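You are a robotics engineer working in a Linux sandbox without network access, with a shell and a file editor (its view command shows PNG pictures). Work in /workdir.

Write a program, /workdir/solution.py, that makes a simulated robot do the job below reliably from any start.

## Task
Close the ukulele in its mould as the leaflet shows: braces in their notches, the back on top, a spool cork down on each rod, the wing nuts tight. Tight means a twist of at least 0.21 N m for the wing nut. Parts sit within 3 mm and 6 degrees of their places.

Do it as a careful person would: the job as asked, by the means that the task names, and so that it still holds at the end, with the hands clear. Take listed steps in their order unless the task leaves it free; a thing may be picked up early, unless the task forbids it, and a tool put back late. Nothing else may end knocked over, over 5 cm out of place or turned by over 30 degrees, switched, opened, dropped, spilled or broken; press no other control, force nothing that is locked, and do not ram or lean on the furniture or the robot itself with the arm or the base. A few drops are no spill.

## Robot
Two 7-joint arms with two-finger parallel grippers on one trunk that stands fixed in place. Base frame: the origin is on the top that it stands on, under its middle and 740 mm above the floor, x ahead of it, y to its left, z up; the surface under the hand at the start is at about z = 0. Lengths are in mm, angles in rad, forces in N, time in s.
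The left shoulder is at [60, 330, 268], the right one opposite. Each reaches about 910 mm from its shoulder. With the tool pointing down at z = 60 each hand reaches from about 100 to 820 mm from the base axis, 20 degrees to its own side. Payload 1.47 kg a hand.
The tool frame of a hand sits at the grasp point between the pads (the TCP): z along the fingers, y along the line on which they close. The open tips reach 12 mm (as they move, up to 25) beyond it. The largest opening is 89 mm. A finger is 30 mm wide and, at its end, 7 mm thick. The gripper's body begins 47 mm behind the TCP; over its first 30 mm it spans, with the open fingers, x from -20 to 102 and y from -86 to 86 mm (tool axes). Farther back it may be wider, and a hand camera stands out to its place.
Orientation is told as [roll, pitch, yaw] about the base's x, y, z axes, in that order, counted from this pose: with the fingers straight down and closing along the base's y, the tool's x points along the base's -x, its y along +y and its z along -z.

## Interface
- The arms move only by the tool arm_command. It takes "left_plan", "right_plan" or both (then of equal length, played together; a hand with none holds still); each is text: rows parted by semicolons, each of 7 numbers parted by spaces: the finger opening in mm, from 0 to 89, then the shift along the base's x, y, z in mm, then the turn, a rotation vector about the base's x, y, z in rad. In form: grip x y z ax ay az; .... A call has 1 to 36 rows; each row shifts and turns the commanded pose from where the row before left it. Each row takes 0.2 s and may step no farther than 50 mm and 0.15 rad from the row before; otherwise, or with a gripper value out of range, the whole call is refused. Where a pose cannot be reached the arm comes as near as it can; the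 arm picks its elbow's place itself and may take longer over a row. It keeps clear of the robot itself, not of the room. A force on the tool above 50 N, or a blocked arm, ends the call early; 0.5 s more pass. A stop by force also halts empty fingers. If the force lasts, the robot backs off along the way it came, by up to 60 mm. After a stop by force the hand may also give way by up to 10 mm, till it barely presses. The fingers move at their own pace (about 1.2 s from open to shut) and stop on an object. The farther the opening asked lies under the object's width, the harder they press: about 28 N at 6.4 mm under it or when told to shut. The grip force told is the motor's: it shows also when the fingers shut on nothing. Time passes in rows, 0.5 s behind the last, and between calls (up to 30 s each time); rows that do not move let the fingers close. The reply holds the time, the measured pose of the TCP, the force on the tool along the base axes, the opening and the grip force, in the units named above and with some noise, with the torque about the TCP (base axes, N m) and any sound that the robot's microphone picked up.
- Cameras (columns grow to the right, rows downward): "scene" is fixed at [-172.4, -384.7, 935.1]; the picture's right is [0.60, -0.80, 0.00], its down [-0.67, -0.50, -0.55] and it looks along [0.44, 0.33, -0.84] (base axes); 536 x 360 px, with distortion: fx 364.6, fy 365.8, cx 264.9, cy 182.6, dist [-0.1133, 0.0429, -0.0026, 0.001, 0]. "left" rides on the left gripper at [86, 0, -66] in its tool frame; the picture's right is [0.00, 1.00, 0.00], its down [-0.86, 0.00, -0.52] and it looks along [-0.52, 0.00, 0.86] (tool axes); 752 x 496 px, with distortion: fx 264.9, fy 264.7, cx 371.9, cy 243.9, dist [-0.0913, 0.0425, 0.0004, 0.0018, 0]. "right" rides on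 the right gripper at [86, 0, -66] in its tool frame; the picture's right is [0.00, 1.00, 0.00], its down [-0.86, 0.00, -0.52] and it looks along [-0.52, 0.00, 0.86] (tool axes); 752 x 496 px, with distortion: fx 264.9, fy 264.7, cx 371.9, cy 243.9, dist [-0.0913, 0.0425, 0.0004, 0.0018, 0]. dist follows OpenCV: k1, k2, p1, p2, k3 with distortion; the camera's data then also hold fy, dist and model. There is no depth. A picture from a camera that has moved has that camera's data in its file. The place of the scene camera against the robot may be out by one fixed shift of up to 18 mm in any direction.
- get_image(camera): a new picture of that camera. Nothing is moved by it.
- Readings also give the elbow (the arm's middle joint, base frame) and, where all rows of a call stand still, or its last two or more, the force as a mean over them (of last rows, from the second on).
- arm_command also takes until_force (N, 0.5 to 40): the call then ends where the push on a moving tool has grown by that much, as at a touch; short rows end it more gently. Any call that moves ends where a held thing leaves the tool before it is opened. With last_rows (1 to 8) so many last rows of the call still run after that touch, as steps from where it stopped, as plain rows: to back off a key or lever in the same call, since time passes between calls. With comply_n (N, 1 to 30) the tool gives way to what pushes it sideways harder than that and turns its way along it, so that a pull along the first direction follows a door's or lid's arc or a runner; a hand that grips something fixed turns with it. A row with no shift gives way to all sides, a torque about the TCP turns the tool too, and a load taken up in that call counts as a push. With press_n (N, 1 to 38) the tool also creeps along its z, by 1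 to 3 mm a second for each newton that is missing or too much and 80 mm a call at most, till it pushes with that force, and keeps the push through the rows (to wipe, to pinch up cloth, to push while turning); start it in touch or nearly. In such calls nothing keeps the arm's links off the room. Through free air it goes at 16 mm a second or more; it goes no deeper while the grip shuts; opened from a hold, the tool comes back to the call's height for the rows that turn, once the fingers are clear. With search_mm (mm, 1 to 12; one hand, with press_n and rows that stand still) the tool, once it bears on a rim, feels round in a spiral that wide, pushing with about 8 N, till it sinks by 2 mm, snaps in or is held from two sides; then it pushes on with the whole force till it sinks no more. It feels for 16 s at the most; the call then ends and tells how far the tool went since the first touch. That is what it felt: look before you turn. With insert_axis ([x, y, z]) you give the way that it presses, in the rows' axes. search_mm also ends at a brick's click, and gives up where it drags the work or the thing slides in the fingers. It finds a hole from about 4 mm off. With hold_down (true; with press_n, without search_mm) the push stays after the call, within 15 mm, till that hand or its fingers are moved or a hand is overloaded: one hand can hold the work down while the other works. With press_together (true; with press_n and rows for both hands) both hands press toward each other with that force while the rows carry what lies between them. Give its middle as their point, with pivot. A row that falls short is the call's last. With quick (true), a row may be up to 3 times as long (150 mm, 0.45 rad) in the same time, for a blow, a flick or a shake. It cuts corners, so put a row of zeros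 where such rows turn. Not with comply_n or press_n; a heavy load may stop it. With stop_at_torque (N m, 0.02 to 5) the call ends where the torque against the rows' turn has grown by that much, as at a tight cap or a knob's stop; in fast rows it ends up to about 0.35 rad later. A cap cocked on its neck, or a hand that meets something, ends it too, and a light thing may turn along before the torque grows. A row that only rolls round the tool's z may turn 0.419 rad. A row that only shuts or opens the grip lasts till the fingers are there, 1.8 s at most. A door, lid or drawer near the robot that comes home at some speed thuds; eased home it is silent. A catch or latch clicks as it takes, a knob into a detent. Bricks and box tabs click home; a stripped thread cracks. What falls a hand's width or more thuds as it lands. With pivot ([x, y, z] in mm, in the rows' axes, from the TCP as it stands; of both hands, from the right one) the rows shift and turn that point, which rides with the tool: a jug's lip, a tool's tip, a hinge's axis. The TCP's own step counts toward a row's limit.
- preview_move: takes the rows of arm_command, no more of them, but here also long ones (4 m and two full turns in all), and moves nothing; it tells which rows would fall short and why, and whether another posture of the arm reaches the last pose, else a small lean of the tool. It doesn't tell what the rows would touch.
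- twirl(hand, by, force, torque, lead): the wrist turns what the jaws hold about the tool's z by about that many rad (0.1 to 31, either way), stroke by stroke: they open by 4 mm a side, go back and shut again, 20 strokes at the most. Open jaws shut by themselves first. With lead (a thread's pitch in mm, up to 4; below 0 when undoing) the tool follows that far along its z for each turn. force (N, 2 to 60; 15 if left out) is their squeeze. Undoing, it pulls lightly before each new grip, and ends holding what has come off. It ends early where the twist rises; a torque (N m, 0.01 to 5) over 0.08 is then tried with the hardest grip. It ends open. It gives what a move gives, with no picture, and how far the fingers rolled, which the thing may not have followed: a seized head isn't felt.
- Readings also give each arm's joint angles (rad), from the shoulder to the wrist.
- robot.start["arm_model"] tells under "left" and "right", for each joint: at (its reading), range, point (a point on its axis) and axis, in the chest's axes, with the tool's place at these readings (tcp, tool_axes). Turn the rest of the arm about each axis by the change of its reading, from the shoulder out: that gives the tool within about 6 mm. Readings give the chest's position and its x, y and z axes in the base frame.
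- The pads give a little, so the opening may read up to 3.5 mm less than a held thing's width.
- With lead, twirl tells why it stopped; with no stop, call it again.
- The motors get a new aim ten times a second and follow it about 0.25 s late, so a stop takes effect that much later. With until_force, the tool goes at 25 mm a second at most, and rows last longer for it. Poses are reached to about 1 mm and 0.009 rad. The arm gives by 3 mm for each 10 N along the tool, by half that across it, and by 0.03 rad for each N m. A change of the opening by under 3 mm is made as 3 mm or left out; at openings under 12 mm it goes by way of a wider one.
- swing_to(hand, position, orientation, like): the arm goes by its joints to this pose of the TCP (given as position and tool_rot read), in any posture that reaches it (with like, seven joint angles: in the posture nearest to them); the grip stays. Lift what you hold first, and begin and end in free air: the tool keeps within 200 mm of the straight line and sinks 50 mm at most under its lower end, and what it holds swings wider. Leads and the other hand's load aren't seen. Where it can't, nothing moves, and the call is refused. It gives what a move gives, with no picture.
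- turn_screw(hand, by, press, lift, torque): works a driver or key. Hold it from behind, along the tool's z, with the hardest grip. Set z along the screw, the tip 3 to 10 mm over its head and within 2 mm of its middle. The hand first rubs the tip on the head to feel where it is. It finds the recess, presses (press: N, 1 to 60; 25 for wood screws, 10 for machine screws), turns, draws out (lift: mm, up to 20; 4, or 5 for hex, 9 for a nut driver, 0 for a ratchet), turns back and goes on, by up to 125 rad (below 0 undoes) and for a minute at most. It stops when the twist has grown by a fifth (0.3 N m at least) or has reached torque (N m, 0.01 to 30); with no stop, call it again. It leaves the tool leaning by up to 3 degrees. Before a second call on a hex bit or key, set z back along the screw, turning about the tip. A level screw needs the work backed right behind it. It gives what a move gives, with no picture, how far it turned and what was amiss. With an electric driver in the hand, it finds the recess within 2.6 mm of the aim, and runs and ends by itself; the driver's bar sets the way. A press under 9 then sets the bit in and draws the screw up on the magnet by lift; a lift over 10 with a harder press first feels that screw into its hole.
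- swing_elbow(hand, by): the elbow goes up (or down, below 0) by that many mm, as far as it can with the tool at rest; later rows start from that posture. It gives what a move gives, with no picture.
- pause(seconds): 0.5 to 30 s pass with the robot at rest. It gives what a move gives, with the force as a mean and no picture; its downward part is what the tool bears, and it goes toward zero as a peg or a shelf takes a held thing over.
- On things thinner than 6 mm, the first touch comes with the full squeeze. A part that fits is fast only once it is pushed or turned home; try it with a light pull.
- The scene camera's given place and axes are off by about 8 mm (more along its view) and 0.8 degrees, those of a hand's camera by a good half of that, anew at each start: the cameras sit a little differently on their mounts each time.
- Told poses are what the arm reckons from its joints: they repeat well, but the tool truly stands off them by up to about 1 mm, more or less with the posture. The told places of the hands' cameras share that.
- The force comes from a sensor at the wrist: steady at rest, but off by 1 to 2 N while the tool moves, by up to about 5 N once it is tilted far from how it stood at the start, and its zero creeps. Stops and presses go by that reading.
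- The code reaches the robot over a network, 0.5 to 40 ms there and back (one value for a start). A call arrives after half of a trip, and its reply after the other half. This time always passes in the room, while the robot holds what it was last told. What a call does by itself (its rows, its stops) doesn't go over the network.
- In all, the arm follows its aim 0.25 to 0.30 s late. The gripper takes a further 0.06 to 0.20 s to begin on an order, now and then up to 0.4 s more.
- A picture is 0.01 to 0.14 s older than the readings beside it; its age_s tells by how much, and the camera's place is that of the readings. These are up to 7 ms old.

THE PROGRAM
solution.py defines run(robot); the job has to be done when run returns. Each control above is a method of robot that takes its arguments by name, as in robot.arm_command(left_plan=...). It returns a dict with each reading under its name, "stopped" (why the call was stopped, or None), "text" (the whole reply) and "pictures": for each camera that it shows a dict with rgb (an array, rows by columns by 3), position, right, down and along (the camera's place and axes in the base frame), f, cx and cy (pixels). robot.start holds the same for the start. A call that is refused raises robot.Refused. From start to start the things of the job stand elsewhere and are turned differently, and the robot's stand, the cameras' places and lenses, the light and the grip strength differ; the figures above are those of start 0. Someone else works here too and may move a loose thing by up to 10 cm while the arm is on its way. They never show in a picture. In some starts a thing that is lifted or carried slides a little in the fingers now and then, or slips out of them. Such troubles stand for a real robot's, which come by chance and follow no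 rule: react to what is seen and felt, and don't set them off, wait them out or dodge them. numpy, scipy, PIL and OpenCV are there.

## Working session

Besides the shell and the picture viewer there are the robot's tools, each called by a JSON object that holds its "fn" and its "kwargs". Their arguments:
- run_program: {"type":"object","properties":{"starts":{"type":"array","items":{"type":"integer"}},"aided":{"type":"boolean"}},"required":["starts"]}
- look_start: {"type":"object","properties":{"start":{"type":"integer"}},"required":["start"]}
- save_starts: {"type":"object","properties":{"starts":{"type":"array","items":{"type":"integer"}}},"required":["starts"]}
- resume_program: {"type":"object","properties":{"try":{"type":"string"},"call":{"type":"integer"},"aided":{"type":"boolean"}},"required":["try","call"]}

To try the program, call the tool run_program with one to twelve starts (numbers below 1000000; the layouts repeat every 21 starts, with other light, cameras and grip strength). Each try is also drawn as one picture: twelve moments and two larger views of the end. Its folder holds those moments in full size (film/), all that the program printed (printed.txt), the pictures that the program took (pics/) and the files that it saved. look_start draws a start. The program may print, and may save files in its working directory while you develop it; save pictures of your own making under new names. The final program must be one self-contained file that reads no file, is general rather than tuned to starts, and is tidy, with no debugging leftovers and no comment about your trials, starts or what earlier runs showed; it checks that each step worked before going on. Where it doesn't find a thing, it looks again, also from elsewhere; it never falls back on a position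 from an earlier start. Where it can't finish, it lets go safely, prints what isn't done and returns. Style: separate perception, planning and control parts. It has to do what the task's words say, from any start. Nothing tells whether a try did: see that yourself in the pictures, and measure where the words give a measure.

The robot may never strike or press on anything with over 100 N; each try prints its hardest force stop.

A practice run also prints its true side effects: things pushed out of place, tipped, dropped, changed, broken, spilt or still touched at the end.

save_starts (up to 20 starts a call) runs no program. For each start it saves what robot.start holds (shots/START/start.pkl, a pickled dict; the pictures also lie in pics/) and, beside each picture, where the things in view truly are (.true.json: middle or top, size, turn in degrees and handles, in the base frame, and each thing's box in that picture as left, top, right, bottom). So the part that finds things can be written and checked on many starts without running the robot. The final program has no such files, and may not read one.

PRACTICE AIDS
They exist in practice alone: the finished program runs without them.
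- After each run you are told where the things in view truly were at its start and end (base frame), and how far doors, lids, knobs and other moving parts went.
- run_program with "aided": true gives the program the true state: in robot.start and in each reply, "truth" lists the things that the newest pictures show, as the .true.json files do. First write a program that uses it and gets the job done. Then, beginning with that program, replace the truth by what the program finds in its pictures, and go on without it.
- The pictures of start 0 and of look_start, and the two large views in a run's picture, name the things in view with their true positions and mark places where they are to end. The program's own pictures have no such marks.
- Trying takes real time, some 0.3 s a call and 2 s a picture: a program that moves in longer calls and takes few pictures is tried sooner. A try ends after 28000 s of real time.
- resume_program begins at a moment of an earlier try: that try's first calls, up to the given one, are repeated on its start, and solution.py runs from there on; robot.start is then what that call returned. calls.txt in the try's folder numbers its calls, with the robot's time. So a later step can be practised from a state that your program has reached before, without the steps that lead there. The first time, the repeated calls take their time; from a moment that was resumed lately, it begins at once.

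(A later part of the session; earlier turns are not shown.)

View /workdir/v/a.png

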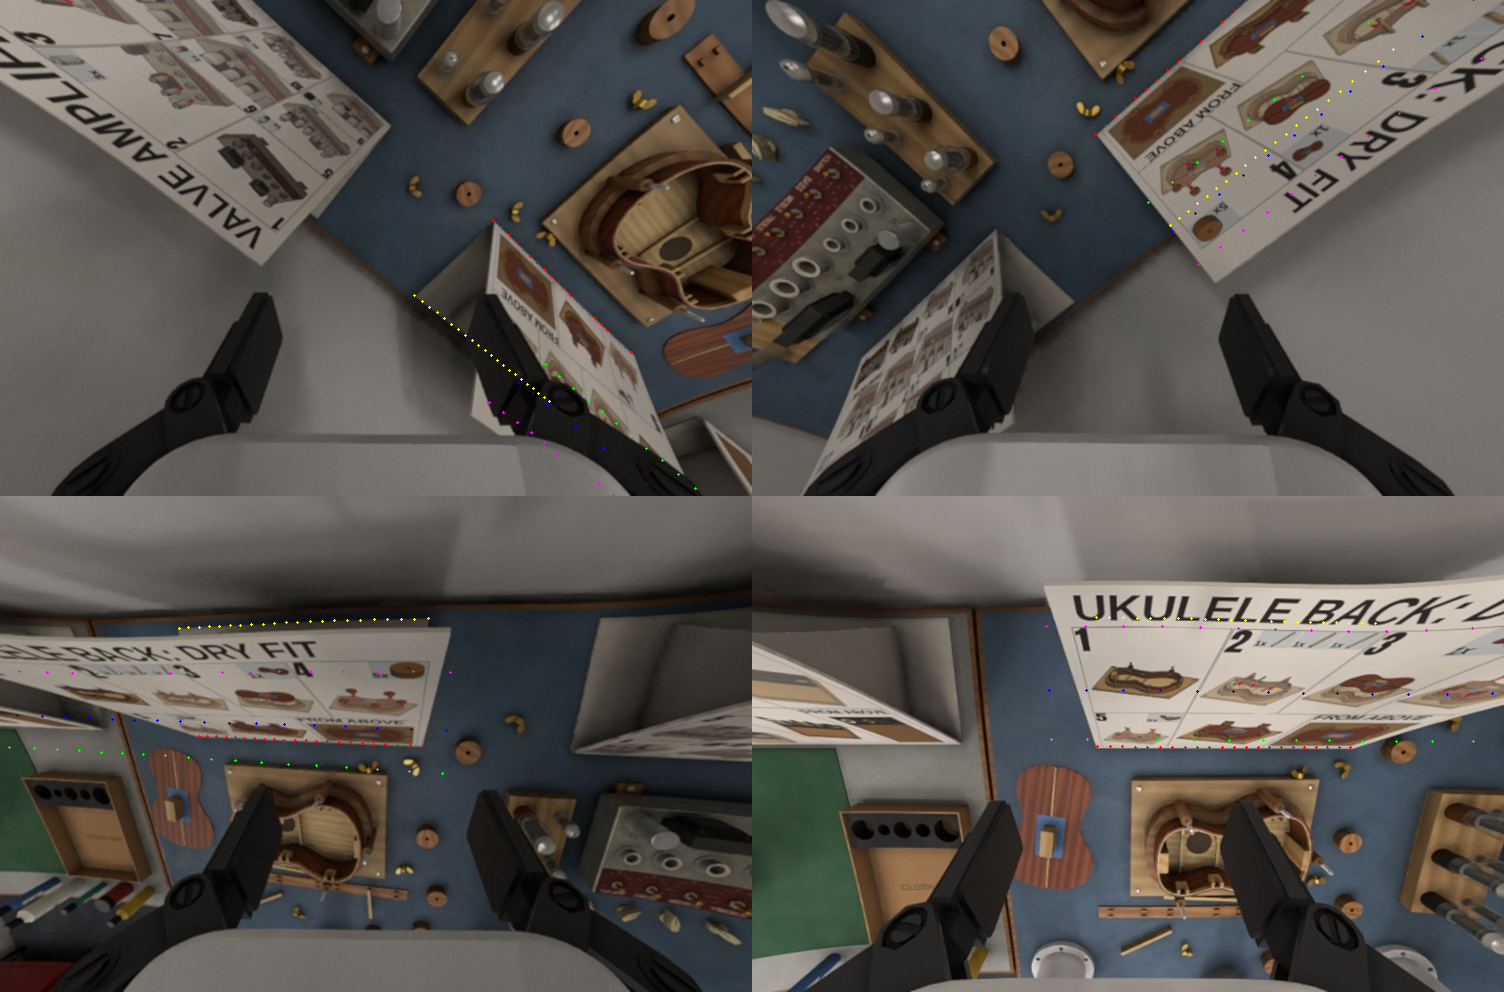

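```bash
cd /workdir && wc -l src/*.py && cat src/10_head.py src/20_robot.py src/30_things.py
```

```text
  122 src/10_head.py
  124 src/20_robot.py
  133 src/30_things.py
   17 src/35_grid.py
  203 src/40_picture.py
  203 src/50_find.py
  101 src/55_bench.py
  133 src/60_space.py
   43 src/62_views.py
  120 src/64_grasps.py
  216 src/66_moves.py
   93 src/70_hand.py
  183 src/75_rig.py
 1691 total
"""Close the ukulele in its mould: braces, back, clamp spools, wing nuts.

Lengths are in mm and angles in rad. A pose is a 4 x 4 matrix in the robot's base frame.
The file has five parts: geometry, models, perception, planning and control.
"""
import functools
import itertools
import math
from dataclasses import dataclass, field, replace

import cv2
import numpy as np
from scipy.interpolate import CubicSpline
from scipy.ndimage import gaussian_filter1d
from scipy.sparse.csgraph import dijkstra
from scipy.spatial.transform import Rotation

# ======================================================================================
# Geometry
# ======================================================================================

X, Y, Z = np.eye(3)
POINTING_DOWN = np.diag([-1.0, 1.0, -1.0, 1.0])


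def dot(a, b):
    return (a * b).sum(-1)


def norm(v):
    return np.linalg.norm(v, axis=-1)


def unit(v):
    return v / np.maximum(norm(v), 1e-9)[..., None]


def wrap(angle, period=2 * math.pi):
    return (angle + period / 2) % period - period / 2


def spin(axis, angle):
    """Rotation matrices about one unit axis, for an array of angles."""
    x, y, z = axis
    k = np.array([[0, -z, y], [z, 0, -x], [-y, x, 0.0]])
    angle = np.asarray(angle, float)[..., None, None]
    return np.eye(3) + np.sin(angle) * k + (1 - np.cos(angle)) * (k @ k)


def rotate(R, v):
    return (R @ np.asarray(v, float)[..., None])[..., 0]


def transposed(R):
    return np.swapaxes(R, -1, -2)


def angle_about(axis, a, b):
    """The turn about the axis that brings a toward b."""
    return np.arctan2(dot(np.cross(a, b), axis), dot(a, b) - dot(a, axis) * dot(b, axis))


def triad(a, b):
    """Axes with the first one along a and the second one toward b."""
    a, c = unit(a), unit(np.cross(a, b))
    return np.stack([a, np.cross(c, a), c], -1)


def pose(position=(0, 0, 0), R=np.eye(3)):
    T = np.eye(4)
    T[:3, :3], T[:3, 3] = R, position
    return T


def shift(x=0.0, y=0.0, z=0.0):
    return pose((x, y, z))


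def turn(axis, angle):
    return pose(R=spin(axis, angle))


def twist(values):
    """The pose for a shift and a rotation vector."""
    return pose(values[:3], cv2.Rodrigues(np.array(values[3:], float))[0])


def inverse(T):
    return pose(-T[:3, :3].T @ T[:3, 3], T[:3, :3].T)


def carry(T, points):
    return np.asarray(points, float) @ T[:3, :3].T + T[:3, 3]


def place(T):
    return T[:3, 3]


def heading(T):
    return math.atan2(T[1, 0], T[0, 0])


def difference(A, B):
    """The shift and the rotation vector, in base axes, that lead from pose A to pose B."""
    return place(B) - place(A), Rotation.from_matrix(B[:3, :3] @ A[:3, :3].T).as_rotvec()


def tool_pose(position, yaw=0.0, pitch=0.0, roll=0.0):
    """The tool pointing down, then rolled, pitched (camera upward) and turned."""
    return pose(position) @ turn(Z, yaw) @ turn(Y, pitch) @ turn(X, roll) @ POINTING_DOWN


def circle(radius, z=0.0, count=24):
    a = np.arange(count) * 2 * math.pi / count
    return np.stack([radius * np.cos(a), radius * np.sin(a), np.full(count, float(z))], -1)


def corners(xs, ys, zs):
    return np.array(list(itertools.product(xs, ys, zs)), float)


# ======================================================================================
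# Models: the robot
# ======================================================================================

# Balls that cover the right arm with all joints at zero: link, place from the shoulder, radius.
ARM_BALLS = np.array([
    (0, 0, 0, -250, 62), (0, 0, 0, -205, 56), (0, 0, 0, -160, 52), (0, 0, 0, -110, 52),
    (1, 0, 0, -55, 52), (1, 0, 0, 0, 55), (1, 0, 45, 0, 52),
    (2, 0, 85, 0, 50), (2, 0, 85, 55, 45), (2, 0, 60, 105, 45), (2, 0, 10, 145, 48),
    (3, 0, 0, 200, 48), (3, 20, 0, 250, 48), (3, 52, 0, 293, 50), (3, 52, -40, 293, 48),
    (4, 52, -75, 293, 45), (4, 15, -75, 340, 42), (4, -20, -45, 385, 42), (4, -25, 0, 425, 45),
    (5, -25, 0, 480, 42), (5, -25, -20, 530, 42), (5, -25, -55, 580, 36), (5, -25, -60, 635, 40),
    (6, -25, 0, 635, 42), (6, -65, 0, 635, 42), (6, -101, 0, 635, 44), (6, -101, 0, 690, 40)], float)
FIXED_BALLS = 6
CAMERA_POST = np.array([(0, 0, z, 48) for z in range(20, 120, 30)]
                       + [(0, 0, z, 36) for z in range(140, 900, 35)], float)
CAMERA_IN_TOOL = pose((86, 0, -66), np.array([[0, 1, 0], [-0.856, 0, -0.517], [-0.517, 0, 0.856]]).T)
FULLY_OPEN = 88.0
BLADE = 6.0  # the balls up to this radius are those of the fingers' blades


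def finger_reach(opening):
    """How far the finger tips stand beyond the TCP: they swing on parallel links."""
    return 12 + math.sqrt(55 ** 2 - (35.465 - (88.9 - opening) / 2) ** 2) - 42.04


def finger_box(opening, side):
    """The corners of one finger's blade in the tool frame."""
    tip, inner = finger_reach(opening), opening / 2
    return np.vstack([corners((-15, 15), (inner, inner + 7), (tip,)),
                      corners((-15, 15), (inner, inner + 12), (tip - 42,))]) * (1, side, 1)


@functools.lru_cache(200)
def tool_balls(opening):
    """Balls (x, y, z, radius) that cover the gripper and its camera, in the tool frame."""
    tip, inner = finger_reach(opening), opening / 2
    half = [(x, inner + y, tip, 0) for x in (-15, -5, 5, 15) for y in (0, 7)]
    half += [(x, inner + r, tip - back, r) for x in (-11, 0, 11) for back, r in ((11, 4.5), (23, 5.5), (35, 6))]
    half += [(0, inner + 10, tip - 50, 17), (0, inner + 24, tip - 60, 12), (0, inner + 37, tip - 70, 12)]
    half += [(x, y, -57, 14) for x in (-15, 15) for y in (13, 38)]
    half += [(0, 24, -80, 33), (0, 18, -110, 38), (0, 8, -140, 41), (-44, 6, -92, 17), (-44, 6, -112, 17),
             (87, 8, -73, 20), (96, 8, -82, 20)]
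    half = np.array(half, float)
    return np.vstack([half, half * (1, -1, 1, 1), [(0, 0, -175, 39), (58, 0, -108, 16)]])


OPEN_TOOL = tool_balls(FULLY_OPEN)


def carry_balls(T, balls):
    return np.c_[carry(T, balls[:, :3]), balls[:, 3]]


class Arm:
    """Forward and inverse kinematics of one arm, and the balls that cover it."""

    def __init__(self, model, chest, mirrored):
        self.limits = np.array(model['range'])
        self.axes = unit(rotate(chest[:3, :3], model['axis']))
        self.points = carry(chest, model['point'])
        links = self.links(-np.array(model['at']))
        self.tool = links[7] @ chest @ pose(model['tcp'], np.array(model['tool_axes']).T)
        self.axes = rotate(links[1:, :3, :3], self.axes)
        self.points = rotate(links[1:, :3, :3], self.points) + links[1:, :3, 3]
        self.ball_links = ARM_BALLS[:, 0].astype(int)
        self.ball_places = ARM_BALLS[:, 1:4] * (1, -1 if mirrored else 1, 1) + self.points[0]

    def links(self, q):
        """How the foot and the seven links are displaced at the joint angles q."""
        q = np.asarray(q, float)
        T = np.tile(np.eye(4), q.shape[:-1] + (8, 1, 1))
        for j in range(7):
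            R = spin(self.axes[j], q[..., j])
            T[..., j + 1, :3, :3], T[..., j + 1, :3, 3] = R, self.points[j] - rotate(R, self.points[j])
            T[..., j + 1, :, :] = T[..., j, :, :] @ T[..., j + 1, :, :]
        return T

    def forward(self, q):
        return self.links(q)[..., 7, :, :] @ self.tool

    def balls(self, q):
        """The middles of the arm's balls and the tool's pose at the joint angles q."""
        links = self.links(q)
        T = links[..., self.ball_links, :, :]
        return rotate(T[..., :3, :3], self.ball_places) + T[..., :3, 3], links[..., 7, :, :] @ self.tool

    def all_balls(self, q, on_tool):
        middles, T = self.balls(q)
        return np.vstack([np.c_[middles, ARM_BALLS[:, 4]], carry_balls(T, on_tool)])

    def postures(self, T, step=0.04, margin=0.13):
        """All joint angles that reach the pose T, in closed form for each angle of the last joint."""
        ax, pt = self.axes, self.points
        q7 = np.arange(self.limits[6, 0] + margin, self.limits[6, 1] - margin, step)
        last = T @ inverse(self.tool)
        R7 = last[:3, :3]
        R6 = R7 @ spin(ax[6], -q7)
        reach = carry(last, pt[6]) + R6 @ (pt[4] - pt[6]) - pt[0]
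        upper, fore = pt[0] - pt[3], pt[4] - pt[3]
        bend = (upper @ upper + fore @ fore - dot(reach, reach)) / (2 * norm(upper) * norm(fore))
        found = []
        with np.errstate(invalid='ignore', divide='ignore'):
            q4 = (angle_about(ax[3], fore, upper) - np.arccos(bend) + 1.0) % (2 * math.pi) - 1.0
            R4 = spin(ax[3], q4)
            reach0, forearm0, wrist, a = R4 @ fore - upper, R4 @ ax[4], R6 @ ax[5], unit(reach)
            along, slant = dot(unit(reach0), forearm0), dot(a, wrist)
            b = unit(wrist - slant[:, None] * a)
            across = -along * slant / np.sqrt(1 - slant ** 2)
            rest = np.sqrt(1 - along ** 2 - across ** 2)
            for side in (1, -1):
                forearm = along[:, None] * a + across[:, None] * b + side * rest[:, None] * np.cross(a, b)
                R3 = triad(reach, forearm) @ transposed(triad(reach0, forearm0))
                q5 = angle_about(ax[4], ax[5], rotate(transposed(R3 @ R4), wrist))
                q6 = angle_about(ax[5], ax[6], rotate(transposed(R3 @ R4 @ spin(ax[4], q5)), R7 @ ax[6]))
                for lean in (1, -1):
                    q2 = lean * np.arccos(np.clip(dot(R3 @ ax[2], ax[2]), -1, 1))
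                    q1 = angle_about(ax[0], spin(ax[1], q2) @ ax[2], R3 @ ax[2])
                    q3 = angle_about(ax[2], ax[1], rotate(transposed(spin(ax[0], q1) @ spin(ax[1], q2)), R3 @ ax[1]))
                    found.append(np.stack([q1, q2, q3, q4, q5, q6, q7], -1))
            q = np.concatenate(found)
            return q[((q > self.limits[:, 0] + margin) & (q < self.limits[:, 1] - margin)).all(1)]


# ======================================================================================
# Models: the mould and the parts
# ======================================================================================

# Weights on the logarithms of red, green and blue.
WARM = np.array([1.0, 0.0, -1.0])
YELLOW = np.array([-0.7, 2.8, -2.1])
OLIVE = np.array([-1.6, 4.0, -2.4])
RED = np.array([2.0, -2.0, 0.0])
BRIGHT = np.array([0.0, 1.0, 0.0])


@dataclass
class Shape:
    """What a thing shows: convex solids, and closed flat lines (clockwise from above), each with
    the tint in which its inside stands out. Covers are solids that only hide the others."""
    solids: list
    tint: np.ndarray
    lines: list = field(default_factory=list)
    covers: list = field(default_factory=list)


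def body_line(outward, z):
    """The ukulele's outline, so far outside its lining; y points to the neck."""
    degrees = [0, 12, 22, 30, 38, 46, 54, 62, 70, 78, 88, 100, 112, 122, 132, 142, 154, 166, 180]
    radii = [116.8, 117.1, 115.6, 109.3, 95.7, 75.6, 59.7, 52.4, 49.2, 48.4, 50.1, 56.7, 72.0, 88.7, 102.7,
             112.7, 117.1, 117.1, 116.8]
    a = np.arange(-180, 180, 3.0)
    radius = CubicSpline(degrees, radii, bc_type='clamped')(abs(a))
    line = np.stack([radius * np.sin(np.radians(a)), radius * np.cos(np.radians(a)), np.full(len(a), z)], -1)
    return line + outward * np.cross(Z, unit(np.roll(line, -1, 0) - np.roll(line, 1, 0)))


def cylinder(radius, low, high):
    return np.vstack([circle(radius, low), circle(radius, high)])


def wing(side):
    profile = [(6.5, 1.8), (10.7, 3.3), (16.3, 10), (16.3, 15), (12.8, 16.8), (8.8, 15), (5.5, 8.5)]
    return np.array([(side * x, y, z) for x, z in profile for y in (-1.3, 1.3)])


BOARD_TOP, BODY_FLOOR, RIM, ROD_TIP = 14.0, 16.0, 69.5, 97.0
BOARD = corners((-112, 112), (-155, 155), (0, BOARD_TOP))
RODS = np.array([(72.3, 78.3), (-72.3, 78.3), (90.7, -55.3), (-90.7, -55.3), (0, -131.2)])
MOULD_FITTINGS = ([(circle(8) + (*rod, 0), RIM) for rod in RODS] + [(circle(4) + (*rod, 0), ROD_TIP) for rod in RODS]
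                  + [(np.array([(-18, a, 0), (-18, b, 0), (18, b, 0), (18, a, 0)]), RIM) for a, b in ((100, 116), (-116, -106))])
MOULD = Shape([BOARD], WARM,
              [(body_line(0, RIM), BRIGHT), (circle(22, 16)[::-1] + (0, 41, 0), -BRIGHT)],
              [np.vstack([body_line(3, BOARD_TOP), body_line(3, RIM)])])


@dataclass(eq=False)
class Kind:
    """A kind of part. Its colour is given against the mat's, as ranges of warmth, green and light.
    Its rests are the poses in which it can lie on a flat top, the upright one first, each with
    how much better it has to fit a picture than the others to be believed."""
    name: str
    shape: Shape
    colour: tuple
    rests: list
    doubts: tuple = (0,)
    count: int = 1

    @property
    def points(self):
        return np.vstack(self.shape.solids + self.shape.covers + [line for line, _ in self.shape.lines])

    @property
    def length(self):
        return np.ptp(self.points[:, 0])


def brace(name, length):
    face = np.array([(-1, -1), (-1, 1), (1, 1), (1, -1)]) * (length / 2, 1)
    faces = [carry(turn(X, k * math.pi / 2), np.c_[face * (1, wide), np.full(4, high)])
             for k, (wide, high) in enumerate([(3.5, 6.5), (6.5, 3.5)] * 2)]
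    shape = Shape([corners((-length / 2, length / 2), (-3.5, 3.5), (-6.5, 6.5))], OLIVE, [(f, BRIGHT) for f in faces])
    return Kind(name, shape, ((0.4, 0.9), (0.0, 0.13), (0.36, 2)),
                [shift(z=6.5), shift(z=3.5) @ turn(X, math.pi / 2)], (0, 0.03))


HANDLE = corners((-11, 11), (-33.5, 16.5), (2.5, 27))
BRACES = [brace('long brace', 149), brace('middle brace', 113), brace('short brace', 87)]
BACK = Kind('back', Shape([], WARM, [(body_line(4, 2.5), RED)], [HANDLE]),
            ((0.6, 1.5), (-0.3, -0.06), (-1, 0.5)), [shift()])
SPOOL = Kind('spool', Shape([cylinder(18.5, -9, 9)], WARM, [(circle(3.6, 9)[::-1], -BRIGHT), (circle(3.6, -9), -BRIGHT)]),
             ((0.78, 1.4), (-0.05, 0.11), (-0.7, 0.7)),
             [shift(z=9), shift(z=18.5) @ turn(X, math.pi / 2)], (0, 0.1), 5)
NUT = Kind('wing nut', Shape([cylinder(6.5, 0, 8.3), wing(1), wing(-1)], (WARM + YELLOW) / 2),
           ((0.55, 2), (0.11, 0.6), (-1, 2)), [shift(), shift(0, 8.5, 6.5) @ turn(X, math.pi / 2)], (0.03, 0), 5)
BRACE_REST = Kind('brace rest', Shape([corners((-207.5, 207.5), (-13, 13), (0, 4))], WARM, [],
                                      [corners((-190, 190), (-10.5, 10.5), (4, 8))]),
                  ((0.7, 1.4), (-0.06, 0.1), (-0.3, 0.7)), [shift()])


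@dataclass(eq=False)
class Part:
    """A part that was seen: where, in which of its rests, and how surely (0 to 1)."""
    kind: Kind
    pose: np.ndarray
    rest: int = 0
    belief: float = 0.0

    @property
    def points(self):
        return carry(self.pose, self.kind.points)

    @property
    def spot(self):
        """The frame on the top under it, with x along the part's own x."""
        return self.pose @ inverse(self.kind.rests[self.rest])


@dataclass(eq=False)
class Seat:
    """Where a part belongs, in the mould's frame; the turns that it may have there; and how far
    above that place it begins to enter."""
    kind: Kind
    pose: np.ndarray
    yaws: np.ndarray
    entry: float
    part: Part = None


def seats_by_step():
    any_yaw = np.radians(range(0, 360, 30))
    return [[Seat(kind, shift(0, y, 63.5), np.radians((0, 180)), 13) for kind, y in zip(BRACES, (-59.7, 74.6, 21.6))],
            [Seat(BACK, shift(z=70.3), np.zeros(1), 27)],
            [Seat(SPOOL, shift(*rod, 82), any_yaw, 24) for rod in RODS],
            [Seat(NUT, shift(*rod, 96), any_yaw, 1) for rod in RODS]]
```

```bash
cd /workdir && cat src/35_grid.py src/40_picture.py src/50_find.py
```

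```text
class Grid:
    """A regular grid over a rectangle of the bench."""

    def __init__(self, low, high, step):
        self.low, self.step = np.array(low, float), step
        xs, ys = (np.arange(a, b + step / 2, step) for a, b in zip(low, high))
        self.xy = np.stack(np.meshgrid(xs, ys, indexing='ij'), -1)
        self.shape = self.xy.shape[:2]

    def at(self, z):
        return np.dstack([self.xy, np.broadcast_to(z, self.shape)])

    def cell(self, points):
        index = np.rint((np.asarray(points)[..., :2] - self.low) / self.step).astype(int)
        return index[..., 0].clip(0, self.shape[0] - 1), index[..., 1].clip(0, self.shape[1] - 1)


# ======================================================================================
# Perception: pictures, and fitting shapes to them
# ======================================================================================

MAT = ((-0.14, 0.11), (-0.05, 0.05), (-0.9, 0.7))


def told_pose(data):
    axes = Rotation.from_matrix(np.array([data['right'], data['down'], data['along']]).T)
    return pose(data['position'], axes.as_matrix())


@dataclass
class Camera:
    """What is told and what has been learnt about one hand's camera.

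    The frame turns what its arm reckons into poses that hold for both arms."""
    mount: np.ndarray
    correction: np.ndarray = field(default_factory=lambda: np.eye(4))
    mat_colour: np.ndarray = field(default_factory=lambda: np.zeros(3))
    frame: np.ndarray = field(default_factory=lambda: np.eye(4))


class Picture:
    """One picture of a hand's camera, with what the robot itself hides in it."""

    def __init__(self, data, camera, opening, robot_balls):
        self.camera = camera
        self.told_pose = told_pose(data)
        self.focus = np.array([data['f'], data.get('fy', data['f'])])
        self.middle = np.array([data['cx'], data['cy']])
        self.distortion = data.get('dist', np.zeros(5))
        self.rgb, self.opening, self.robot_balls = data['rgb'], opening, robot_balls
        self.develop()

    def develop(self):
        """Works out what shows, where the mat is, and the colours against the mat's near them."""
        self.clear = self.not_hidden()
        log = np.log(cv2.GaussianBlur(self.rgb.astype(np.float32), (0, 0), 0.6) + 12)
        log -= self.camera.mat_colour.astype(np.float32)
        mat = (likeness_to(MAT, cv2.GaussianBlur(log, (0, 0), 0.7)) > 0.5) & (self.clear > 0)
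        _, labels, stats, _ = cv2.connectedComponentsWithStats(
            cv2.morphologyEx(mat.astype(np.uint8), cv2.MORPH_OPEN, np.ones((2, 2), np.uint8)), connectivity=4)
        self.mat = (mat & (labels > 0) & (stats[:, cv2.CC_STAT_AREA] > 250)[labels]).astype(np.uint8)
        light, share = (cv2.resize(cv2.GaussianBlur(a[::4, ::4].astype(np.float32), (0, 0), 7), log.shape[1::-1])
                        for a in (log[..., 1] * self.mat, self.mat))
        self.log = ((log - (light / (share + 0.02))[..., None]) * 4096).astype(np.int16)

    @property
    def pose(self):
        return self.camera.frame @ self.told_pose @ self.camera.correction

    def pixels(self, points):
        """Where points of the camera's frame show; far outside the picture if they can't."""
        k1, k2, p1, p2, k3 = self.distortion
        n = points[..., :2] / np.maximum(points[..., 2:], 1.0)
        r2 = dot(n, n)[..., None]
        n, r2 = n * np.sqrt(np.minimum(1, 4 / (r2 + 1e-9))), np.minimum(r2, 4)
        skew = np.array([p2, p1])
        n = n * (1 + r2 * (k1 + r2 * (k2 + r2 * k3)) + 2 * dot(n, skew)[..., None]) + r2 * skew
        return self.middle + self.focus * n

    def project(self, points):
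        return self.pixels(carry(inverse(self.pose), points))

    def not_hidden(self):
        clear, opening = np.ones(self.rgb.shape[:2], np.uint8), self.opening
        clear[int(self.middle[1] + 0.76 * self.focus[1]):] = 0
        tip, from_tool = finger_reach(opening), inverse(self.camera.mount @ self.camera.correction)
        for side in (1, -1):
            link = np.vstack([corners((-17, 17), (opening / 2 - 2, opening / 2 + 16), (tip - 36,)),
                              corners((-17, 17), (10, opening / 2 + 50), (tip - 72,))]) * (1, side, 1)
            for solid in (finger_box(opening, side), link):
                paint(clear, self.pixels(carry(from_tool, solid)), 0)
        for ball in self.robot_balls:
            middle = carry(inverse(self.pose), ball[:3])
            if middle[2] > ball[3]:
                paint(clear, self.pixels(middle + circle(ball[3] + 4) @ triad(middle, X)[:, ::-1].T), 0)
        return cv2.erode(clear, np.ones((5, 5), np.uint8), borderValue=0)

    def sample(self, image, pixels, outside=cv2.BORDER_REPLICATE):
        pixels = np.asarray(pixels, np.float32)
        values = cv2.remap(image, pixels if pixels.ndim == 3 else pixels[None], None, cv2.INTER_LINEAR,
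                           borderMode=outside)
        return values if pixels.ndim == 3 else values[0]

    def colours(self, pixels):
        return self.sample(self.log, pixels) / np.float32(4096)

    def shows(self, pixels):
        return self.sample(self.clear, pixels, cv2.BORDER_CONSTANT) > 0

    def likeness(self, colour, points):
        """How well the picture fits a colour at some points, and whether it shows them."""
        pixels = self.project(points)
        seen = self.shows(pixels)
        return (likeness_to(colour, self.colours(pixels)) * seen).astype(np.float32), seen


def likeness_to(colour, log, softness=(0.16, 0.04, 0.16)):
    red, green, blue = np.moveaxis(log, -1, 0)
    likeness = 1.0
    for value, (low, high), soft in zip((red - blue, green - (red + blue) / 2, green), colour, softness):
        likeness = likeness * np.clip(0.5 + np.minimum(value - low, high - value) / soft, 0, 1)
    return likeness


def paint(image, pixels, value):
    """Fills the convex hull of some pixels."""
    cv2.fillConvexPoly(image, cv2.convexHull(np.rint(pixels * 16).astype(np.int32)), value, shift=4)


def within(hull, pixels):
    """Whether pixels lie in a convex polygon."""
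    sides, offsets = np.roll(hull, -1, 0) - hull, pixels[:, None] - hull
    return (sides[:, 0] * offsets[..., 1] - sides[:, 1] * offsets[..., 0] >= 0).all(1)


def edge_points(shape, picture, T, spacing=2.5):
    """Points on the edges that a shape shows, at pose T in the camera's frame.

    Gives their places on the shape, their pixels, the outward directions there, and their tints."""
    def pixels_of(points):
        return picture.pixels(carry(T, points))

    rings = []
    for solid in shape.solids + shape.covers:
        points = carry(T, solid)
        flat = 100 * points[:, :2] / np.maximum(points[:, 2:], 1.0)
        rings.append(solid[cv2.convexHull(flat.astype(np.float32), returnPoints=False)[:, 0]])
    up = (picture.pose @ T)[2, :3]
    lines = [(line, tint) for line, tint in shape.lines if unit(np.cross(np.roll(line, -1, 0), line).sum(0)) @ up > 0.7]
    found = []
    for i, (ring, tint) in enumerate([(ring, shape.tint) for ring in rings[:len(shape.solids)]] + lines):
        ring = np.vstack([ring, ring[:1]])
        run = np.r_[0, np.cumsum(norm(np.diff(pixels_of(ring), axis=0)) + 1e-6)]
        at = np.linspace(0, run[-1], int(np.clip(run[-1] / spacing, 8, 200)), endpoint=False) + 0.5
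        points, before, after = (np.stack([np.interp(at + d, run, ring[:, k], period=run[-1]) for k in range(3)], -1)
                                 for d in (0, -1, 1))
        pixels, along = pixels_of(points), unit(pixels_of(after) - pixels_of(before))
        outward = along[:, ::-1] * (1, -1)
        keep = picture.shows(pixels)
        for j, other in enumerate(rings):
            if i < len(shape.solids) and j != i:
                keep &= ~within(pixels_of(other), pixels + outward)
        found.append((points[keep], pixels[keep], outward[keep], np.tile(tint, (keep.sum(), 1))))
    return [np.concatenate(column) for column in zip(*found)]


def edge_offsets(picture, pixels, outward, tints, reach):
    """How far outward of each pixel the tint falls off, and how steeply."""
    steps = np.arange(-reach - 2, reach + 2.1, 0.5)
    line = pixels[:, None] + outward[:, None] * steps[:, None]
    along = (outward[:, ::-1] * (1, -1))[:, None]
    profile = sum(dot(picture.colours(line + k * along), tints[:, None]) for k in (-1, 0, 1)) / 3
    fall = -2 * gaussian_filter1d(profile, 1.2, order=1, mode='nearest')
    inner = fall[:, 1:-1]
    peaks = (inner >= fall[:, :-2]) & (inner > fall[:, 2:]) & picture.shows(line)[:, 1:-1] & (abs(steps[1:-1]) <= reach)
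    merit = peaks * np.sqrt(inner.clip(0)) / (1 + (steps[1:-1] / reach) ** 2)
    rows, best = np.arange(len(pixels)), merit.argmax(1) + 1
    a, b, c = fall[rows, best - 1], fall[rows, best], fall[rows, best + 1]
    return steps[best] + 0.25 * (c - a) / np.maximum(2 * b - a - c, 1e-6), b * (merit.max(1) > 0)


def agreement(shape, picture, T):
    """The share of a shape's edges, at pose T, that the picture bears out; 0 if it shows too few."""
    _, pixels, outward, tints = edge_points(shape, picture, inverse(picture.pose) @ T)
    if len(pixels) < 12:
        return 0.0
    offset, steepness = edge_offsets(picture, pixels, outward, tints, 2)
    return float(np.mean(np.clip(steepness / 0.08, 0, 1) * np.clip(1.75 - abs(offset), 0, 1)))


def fit(shape, pictures, locate, spread, reaches, start=None):
    """Finds the values for which the shape's edges lie on those in the pictures.

    locate(values, picture) is the shape's pose in that camera's frame; the values are expected
    around zero with the given spread. Blur may move all edges a little outward or inward."""
    spread = np.array(spread, float)
    values = np.zeros(len(spread)) if start is None else start
    for reach in reaches:
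        slopes, misses, weights = [], [], []
        for picture in pictures:
            points, pixels, outward, tints = edge_points(shape, picture, locate(values, picture))
            if len(points) < 4:
                continue
            offset, steepness = edge_offsets(picture, pixels, outward, tints, reach)
            moved = [picture.pixels(carry(locate(values + step, picture), points)) for step in np.diag(spread) / 100]
            slopes.append(np.c_[100 * dot(np.array(moved) - pixels, outward).T, np.full(len(points), 0.3)])
            misses.append(offset)
            weights.append(np.clip((steepness - 0.02) / 0.08, 0, 1))
        if not slopes:
            break
        J, miss, weight = np.vstack(slopes), np.concatenate(misses), np.concatenate(weights)
        step = np.zeros(len(spread) + 1)
        for _ in range(5):
            w = 2 * weight / (1 + ((miss - J @ step) / (0.4 * reach)) ** 2) ** 2
            step = np.linalg.solve(J.T @ (J * w[:, None]) + np.eye(len(step)),
                                   J.T @ (w * miss) - np.r_[values / spread, 0])
        values = values + step[:-1] * spread
    return values


# ======================================================================================
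# Perception: the mould and the parts
# ======================================================================================

BOARD_COLOUR = ((0.55, 1.5), (-0.3, 0.15), (-2, 1))


def learn_mat_colour(camera, pictures):
    """The mat is the bluest colour that fills much of the pictures."""
    log = np.log(np.concatenate([cv2.blur(p.rgb, (4, 4))[::4, ::4][p.clear[::4, ::4] > 0] for p in pictures]) + 12.0)
    blue = log[:, 2] - log[:, 0]
    counts, bins = np.histogram(blue, np.arange(-0.5, 1, 0.01))
    counts = gaussian_filter1d(counts / len(blue), 2)
    peaks = np.flatnonzero((counts > 0.005) & (counts >= np.maximum(np.roll(counts, 1), np.roll(counts, -1))))
    camera.mat_colour = np.median(log[abs(blue - bins[peaks[-1]]) < 0.04], 0)
    for picture in pictures:
        picture.develop()


def peaks_of(score, least, apart, most):
    """The cells of the highest local maxima."""
    tops = np.argwhere((score > least) & (score >= cv2.dilate(score, np.ones((apart, apart), np.uint8))))
    kept = []
    for cell in tops[np.argsort(-score[tuple(tops.T)])][:200]:
        if len(kept) < most and all(abs(cell - other).max() > apart / 2 for other in kept):
            kept.append(cell)
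    return [tuple(cell) for cell in kept]


def outline_matches(likeness, seen, grid, outline, yaws, rim, least, most):
    """Places where an outline, filled, covers the colour while a rim around it doesn't.

    Gives (score, spot) pairs; a perfect match scores 1."""
    reach = int((norm(outline).max() + rim) / grid.step) + 2
    margin = 2 * int(rim / grid.step) + 1
    best, best_yaw = np.zeros(grid.shape, np.float32), np.zeros(grid.shape)
    for yaw in yaws:
        inside = np.zeros((2 * reach + 1,) * 2, np.uint8)
        corners_at = carry(turn(Z, yaw), outline)[:, 1::-1] / grid.step + reach
        cv2.fillPoly(inside, [np.rint(corners_at * 16).astype(np.int32)], 1, shift=4)
        around = cv2.dilate(inside, cv2.getStructuringElement(cv2.MORPH_ELLIPSE, (margin, margin))) - inside
        kernel = (inside / inside.sum() - around / around.sum()).astype(np.float32)
        score = cv2.filter2D(likeness + np.float32(0.3) * ~seen, -1, kernel, borderType=cv2.BORDER_REPLICATE)
        best_yaw[score > best], best = yaw, np.maximum(best, score)
    return [(best[cell], shift(*grid.xy[cell]) @ turn(Z, best_yaw[cell]))
            for cell in peaks_of(best, least, 2 * int(12 / grid.step) + 1, most)]


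def around(xy, radius, step):
    return Grid(np.array(xy[:2]) - radius, np.array(xy[:2]) + radius, step)


def find_mould(pictures):
    """The mould's pose, roughly, or None."""
    outline = np.array([(-112, -155, 0), (-112, 155, 0), (112, 155, 0), (112, -155, 0)], float)
    best, least = None, 0.5
    for picture in pictures:
        grid = around(place(picture.pose), 600, 5)
        likeness, seen = picture.likeness(BOARD_COLOUR, grid.at(BOARD_TOP))
        for _, spot in outline_matches(likeness, seen, grid, outline, np.radians(range(0, 180, 5)), 25, 0.35, 2):
            for guess in (spot, spot @ turn(Z, math.pi)):
                T = guess @ twist(fit(MOULD, [picture], lambda v, p: inverse(p.pose) @ guess @ twist(v),
                                      (15, 15, 8, 0.01, 0.01, 0.1), (14, 10, 6, 4, 2, 2)))
                belief = agreement(Shape([], WARM, MOULD.lines), picture, T)
                if belief > least:
                    best, least = shift(*place(T)[:2]) @ turn(Z, heading(T)), belief
    return best


def calibrate(camera, pictures, mould):
    """Fits a camera's place on its hand and the mould's pose, as that hand reckons it, together."""
    def mould_at(v):
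        return mould @ shift(v[0], v[1]) @ turn(Z, v[2])

    values = fit(MOULD, pictures, lambda v, p: inverse(p.told_pose @ twist(v[3:])) @ mould_at(v),
                 (6, 6, 0.03, 3, 3, 5, 0.007, 0.007, 0.007), (14, 10, 6, 4, 3, 2, 2))
    camera.correction = twist(values[3:])
    for picture in pictures:
        picture.develop()
    return mould_at(values)


class Floor:
    """The mat and the flat tops on it, each a convex outline with its height."""

    def __init__(self, tops=()):
        self.tops = [(convex_outline(points)[:, :2], height) for points, height in tops]

    def height(self, points):
        height = np.zeros(len(points))
        for outline, top in self.tops:
            height[within(outline, points[:, :2])] = top
        return height

    def spot(self, kind, near):
        """The frame under a part that has settled about there; a brace may lean from one top to another."""
        level = shift(*place(near)[:2]) @ turn(Z, heading(near))
        run = np.linspace(0.5, kind.length / 2 if kind in BRACES else 1, 40)
        behind, ahead = (self.height(carry(level, side * run[:, None] * X)) for side in (-1, 1))
        slopes = (ahead - behind[:, None]) / (run + run[:, None])
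        middles = behind[:, None] + slopes * run[:, None]
        return level @ shift(z=middles.max()) @ turn(Y, -math.atan(slopes.flat[middles.argmax()]))


def refine(part, pictures, floor, reaches=(8, 5, 3, 2, 2)):
    """Moves a lying part to where the pictures show it."""
    kind, rest = part.kind, part.kind.rests[part.rest]
    spread = (8, 8, 0.5, 0.04, 0.015, 0.2) if kind in BRACES else (8, 8, 0.4, 0.01, 0.01, 0.3)
    for stage in (reaches[:-2], reaches[-2:]):
        spot = floor.spot(kind, part.spot)
        values = fit(kind.shape, pictures, lambda v, p: inverse(p.pose) @ spot @ twist(v) @ rest, spread, stage)
        part.pose = spot @ twist(values) @ rest
    part.belief = np.mean([agreement(kind.shape, picture, part.pose) for picture in pictures]) - kind.doubts[part.rest]
    return part


def seen_from_above(pictures, colour, points):
    """How well the pictures fit a colour at some points, and whether any shows them; steep views count most."""
    total = weights = 0.0
    for picture in pictures:
        likeness, seen = picture.likeness(colour, points)
        weight = seen * unit(place(picture.pose) - points)[..., 2] ** 12
        total, weights = total + weight * likeness, weights + weight
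    return (total / np.maximum(weights, 1e-9)).astype(np.float32), weights > 0


def best_views(pictures, points, count):
    """The nearest and steepest pictures that show the points, taken from different places."""
    def merit(picture):
        sight = place(picture.pose) - points.mean(0)
        return picture.shows(picture.project(points)).mean() ** 3 * unit(sight)[2] ** 3 / norm(sight)

    views = []
    for picture in sorted((picture for picture in pictures if merit(picture) > 0), key=merit, reverse=True):
        if all(norm(place(picture.pose) - place(view.pose)) > 40 for view in views):
            views.append(picture)
    return views[:count]


def brace_at(spot, pictures, height):
    """The kind of brace whose length fits a pale bar best, its spot, and a score."""
    run, matches = np.arange(-170.0, 171.0), []
    lines = [spot @ turn(Z, yaw) @ shift(0, side) for yaw in np.radians((-3, -1.5, 0, 1.5, 3)) for side in (-1.5, 0, 1.5)]
    (pale, shown), (left, _), (right, _) = (
        seen_from_above(pictures, BRACES[0].colour, np.array([carry(line, run[:, None] * X + (0, side, height))
                                                              for line in lines])) for side in (0, 9, -9))
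    profiles = np.where(shown, np.clip(3 * (pale - np.minimum(left, right)) - 1, -1, 1), -0.3)
    for (line, profile), kind in itertools.product(zip(lines, profiles), BRACES):
        scores = np.convolve(profile, np.ones(int(kind.length)), 'same') * (abs(run) < kind.length / 2)
        matches.append((kind, line @ shift(run[scores.argmax()]), scores.max()))
    return max(matches, key=lambda match: match[2])


def guesses_in(pictures, kind, grid, level, allowed):
    """For each likely place of such a part on a top of that level, its score and the ways it may lie there."""
    def matches(height, outline, yaws, rim, least):
        likeness, seen = seen_from_above(pictures, kind.colour, grid.at(level + height))
        return [(min(1, score / least / 2), spot) for score, spot in
                outline_matches(likeness, seen, grid, outline, np.radians(yaws), rim, least, 30) if allowed(place(spot))]

    if kind in BRACES:
        bar = convex_outline(corners((-40, 40), (-2.5, 2.5), (0,)))
        bars = [brace_at(spot, pictures, level + 12) for _, spot in matches(12, bar, range(0, 180, 4), 9, 0.25)]
        return [(score / like.length, [Part(like, spot @ rest, i) for i, rest in enumerate(like.rests)])
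                for like, spot, score in sorted(bars, key=lambda bar: -bar[2]) if score > 0.5 * like.length]
    if kind is BRACE_REST:
        found, yaws = matches(4, convex_outline(kind.points), range(0, 180, 2), 14, 0.3)[:2], [0]
    elif kind is BACK:
        found, yaws = matches(2, body_line(4, 0), range(0, 360, 6), 16, 0.35)[:2], [0, 180]
    elif kind is SPOOL:
        found, yaws = matches(14, circle(17), [0], 12, 0.4)[:10], range(0, 180, 30)
    else:
        found, yaws = matches(7, circle(14), [0], 12, 0.13)[:10], range(0, 360, 30)
    return [(score, [Part(kind, spot @ turn(Z, math.radians(yaw)) @ rest, i) for i, rest in enumerate(kind.rests)
                     for yaw in (yaws[:1] if kind is SPOOL and not i else yaws)]) for score, spot in found]


def overlaps(a, b):
    """Whether two findings stand for the same part."""
    if a.kind in BRACES and b.kind in BRACES:
        along, across = abs(carry(inverse(a.spot), place(b.spot))[:2])
        return along < a.kind.length / 2 + 30 and across < 8 and abs(a.spot[:3, 0] @ b.spot[:3, 0]) > 0.97
    return a.kind is b.kind and norm(place(a.pose) - place(b.pose)) < a.kind.length / 2


def find_parts(kind, pictures, grid, floor, allowed, level=0.0):
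    """The parts of a kind (of any length, for braces) within a grid, surest first."""
    found = []
    for score, guesses in guesses_in(pictures, kind, grid, level, allowed):
        if any(overlaps(part, guesses[0]) for part in found):
            continue
        views = best_views(pictures, guesses[0].points + level * Z, 4)
        if not views:
            continue
        guesses = sorted((refine(guess, views[:3], floor, (6, 4, 2)) for guess in guesses), key=lambda g: -g.belief)
        views = sorted(views, key=lambda view: -agreement(guesses[0].kind.shape, view, guesses[0].pose))[:3]
        part = max((refine(guess, views, floor, (4, 3, 2, 2)) for guess in guesses[:4]), key=lambda g: g.belief)
        part.belief *= score
        if part.belief > 0.5 and not any(overlaps(other, part) for other in found):
            found.append(part)
    return sorted(found, key=lambda part: -part.belief)
```

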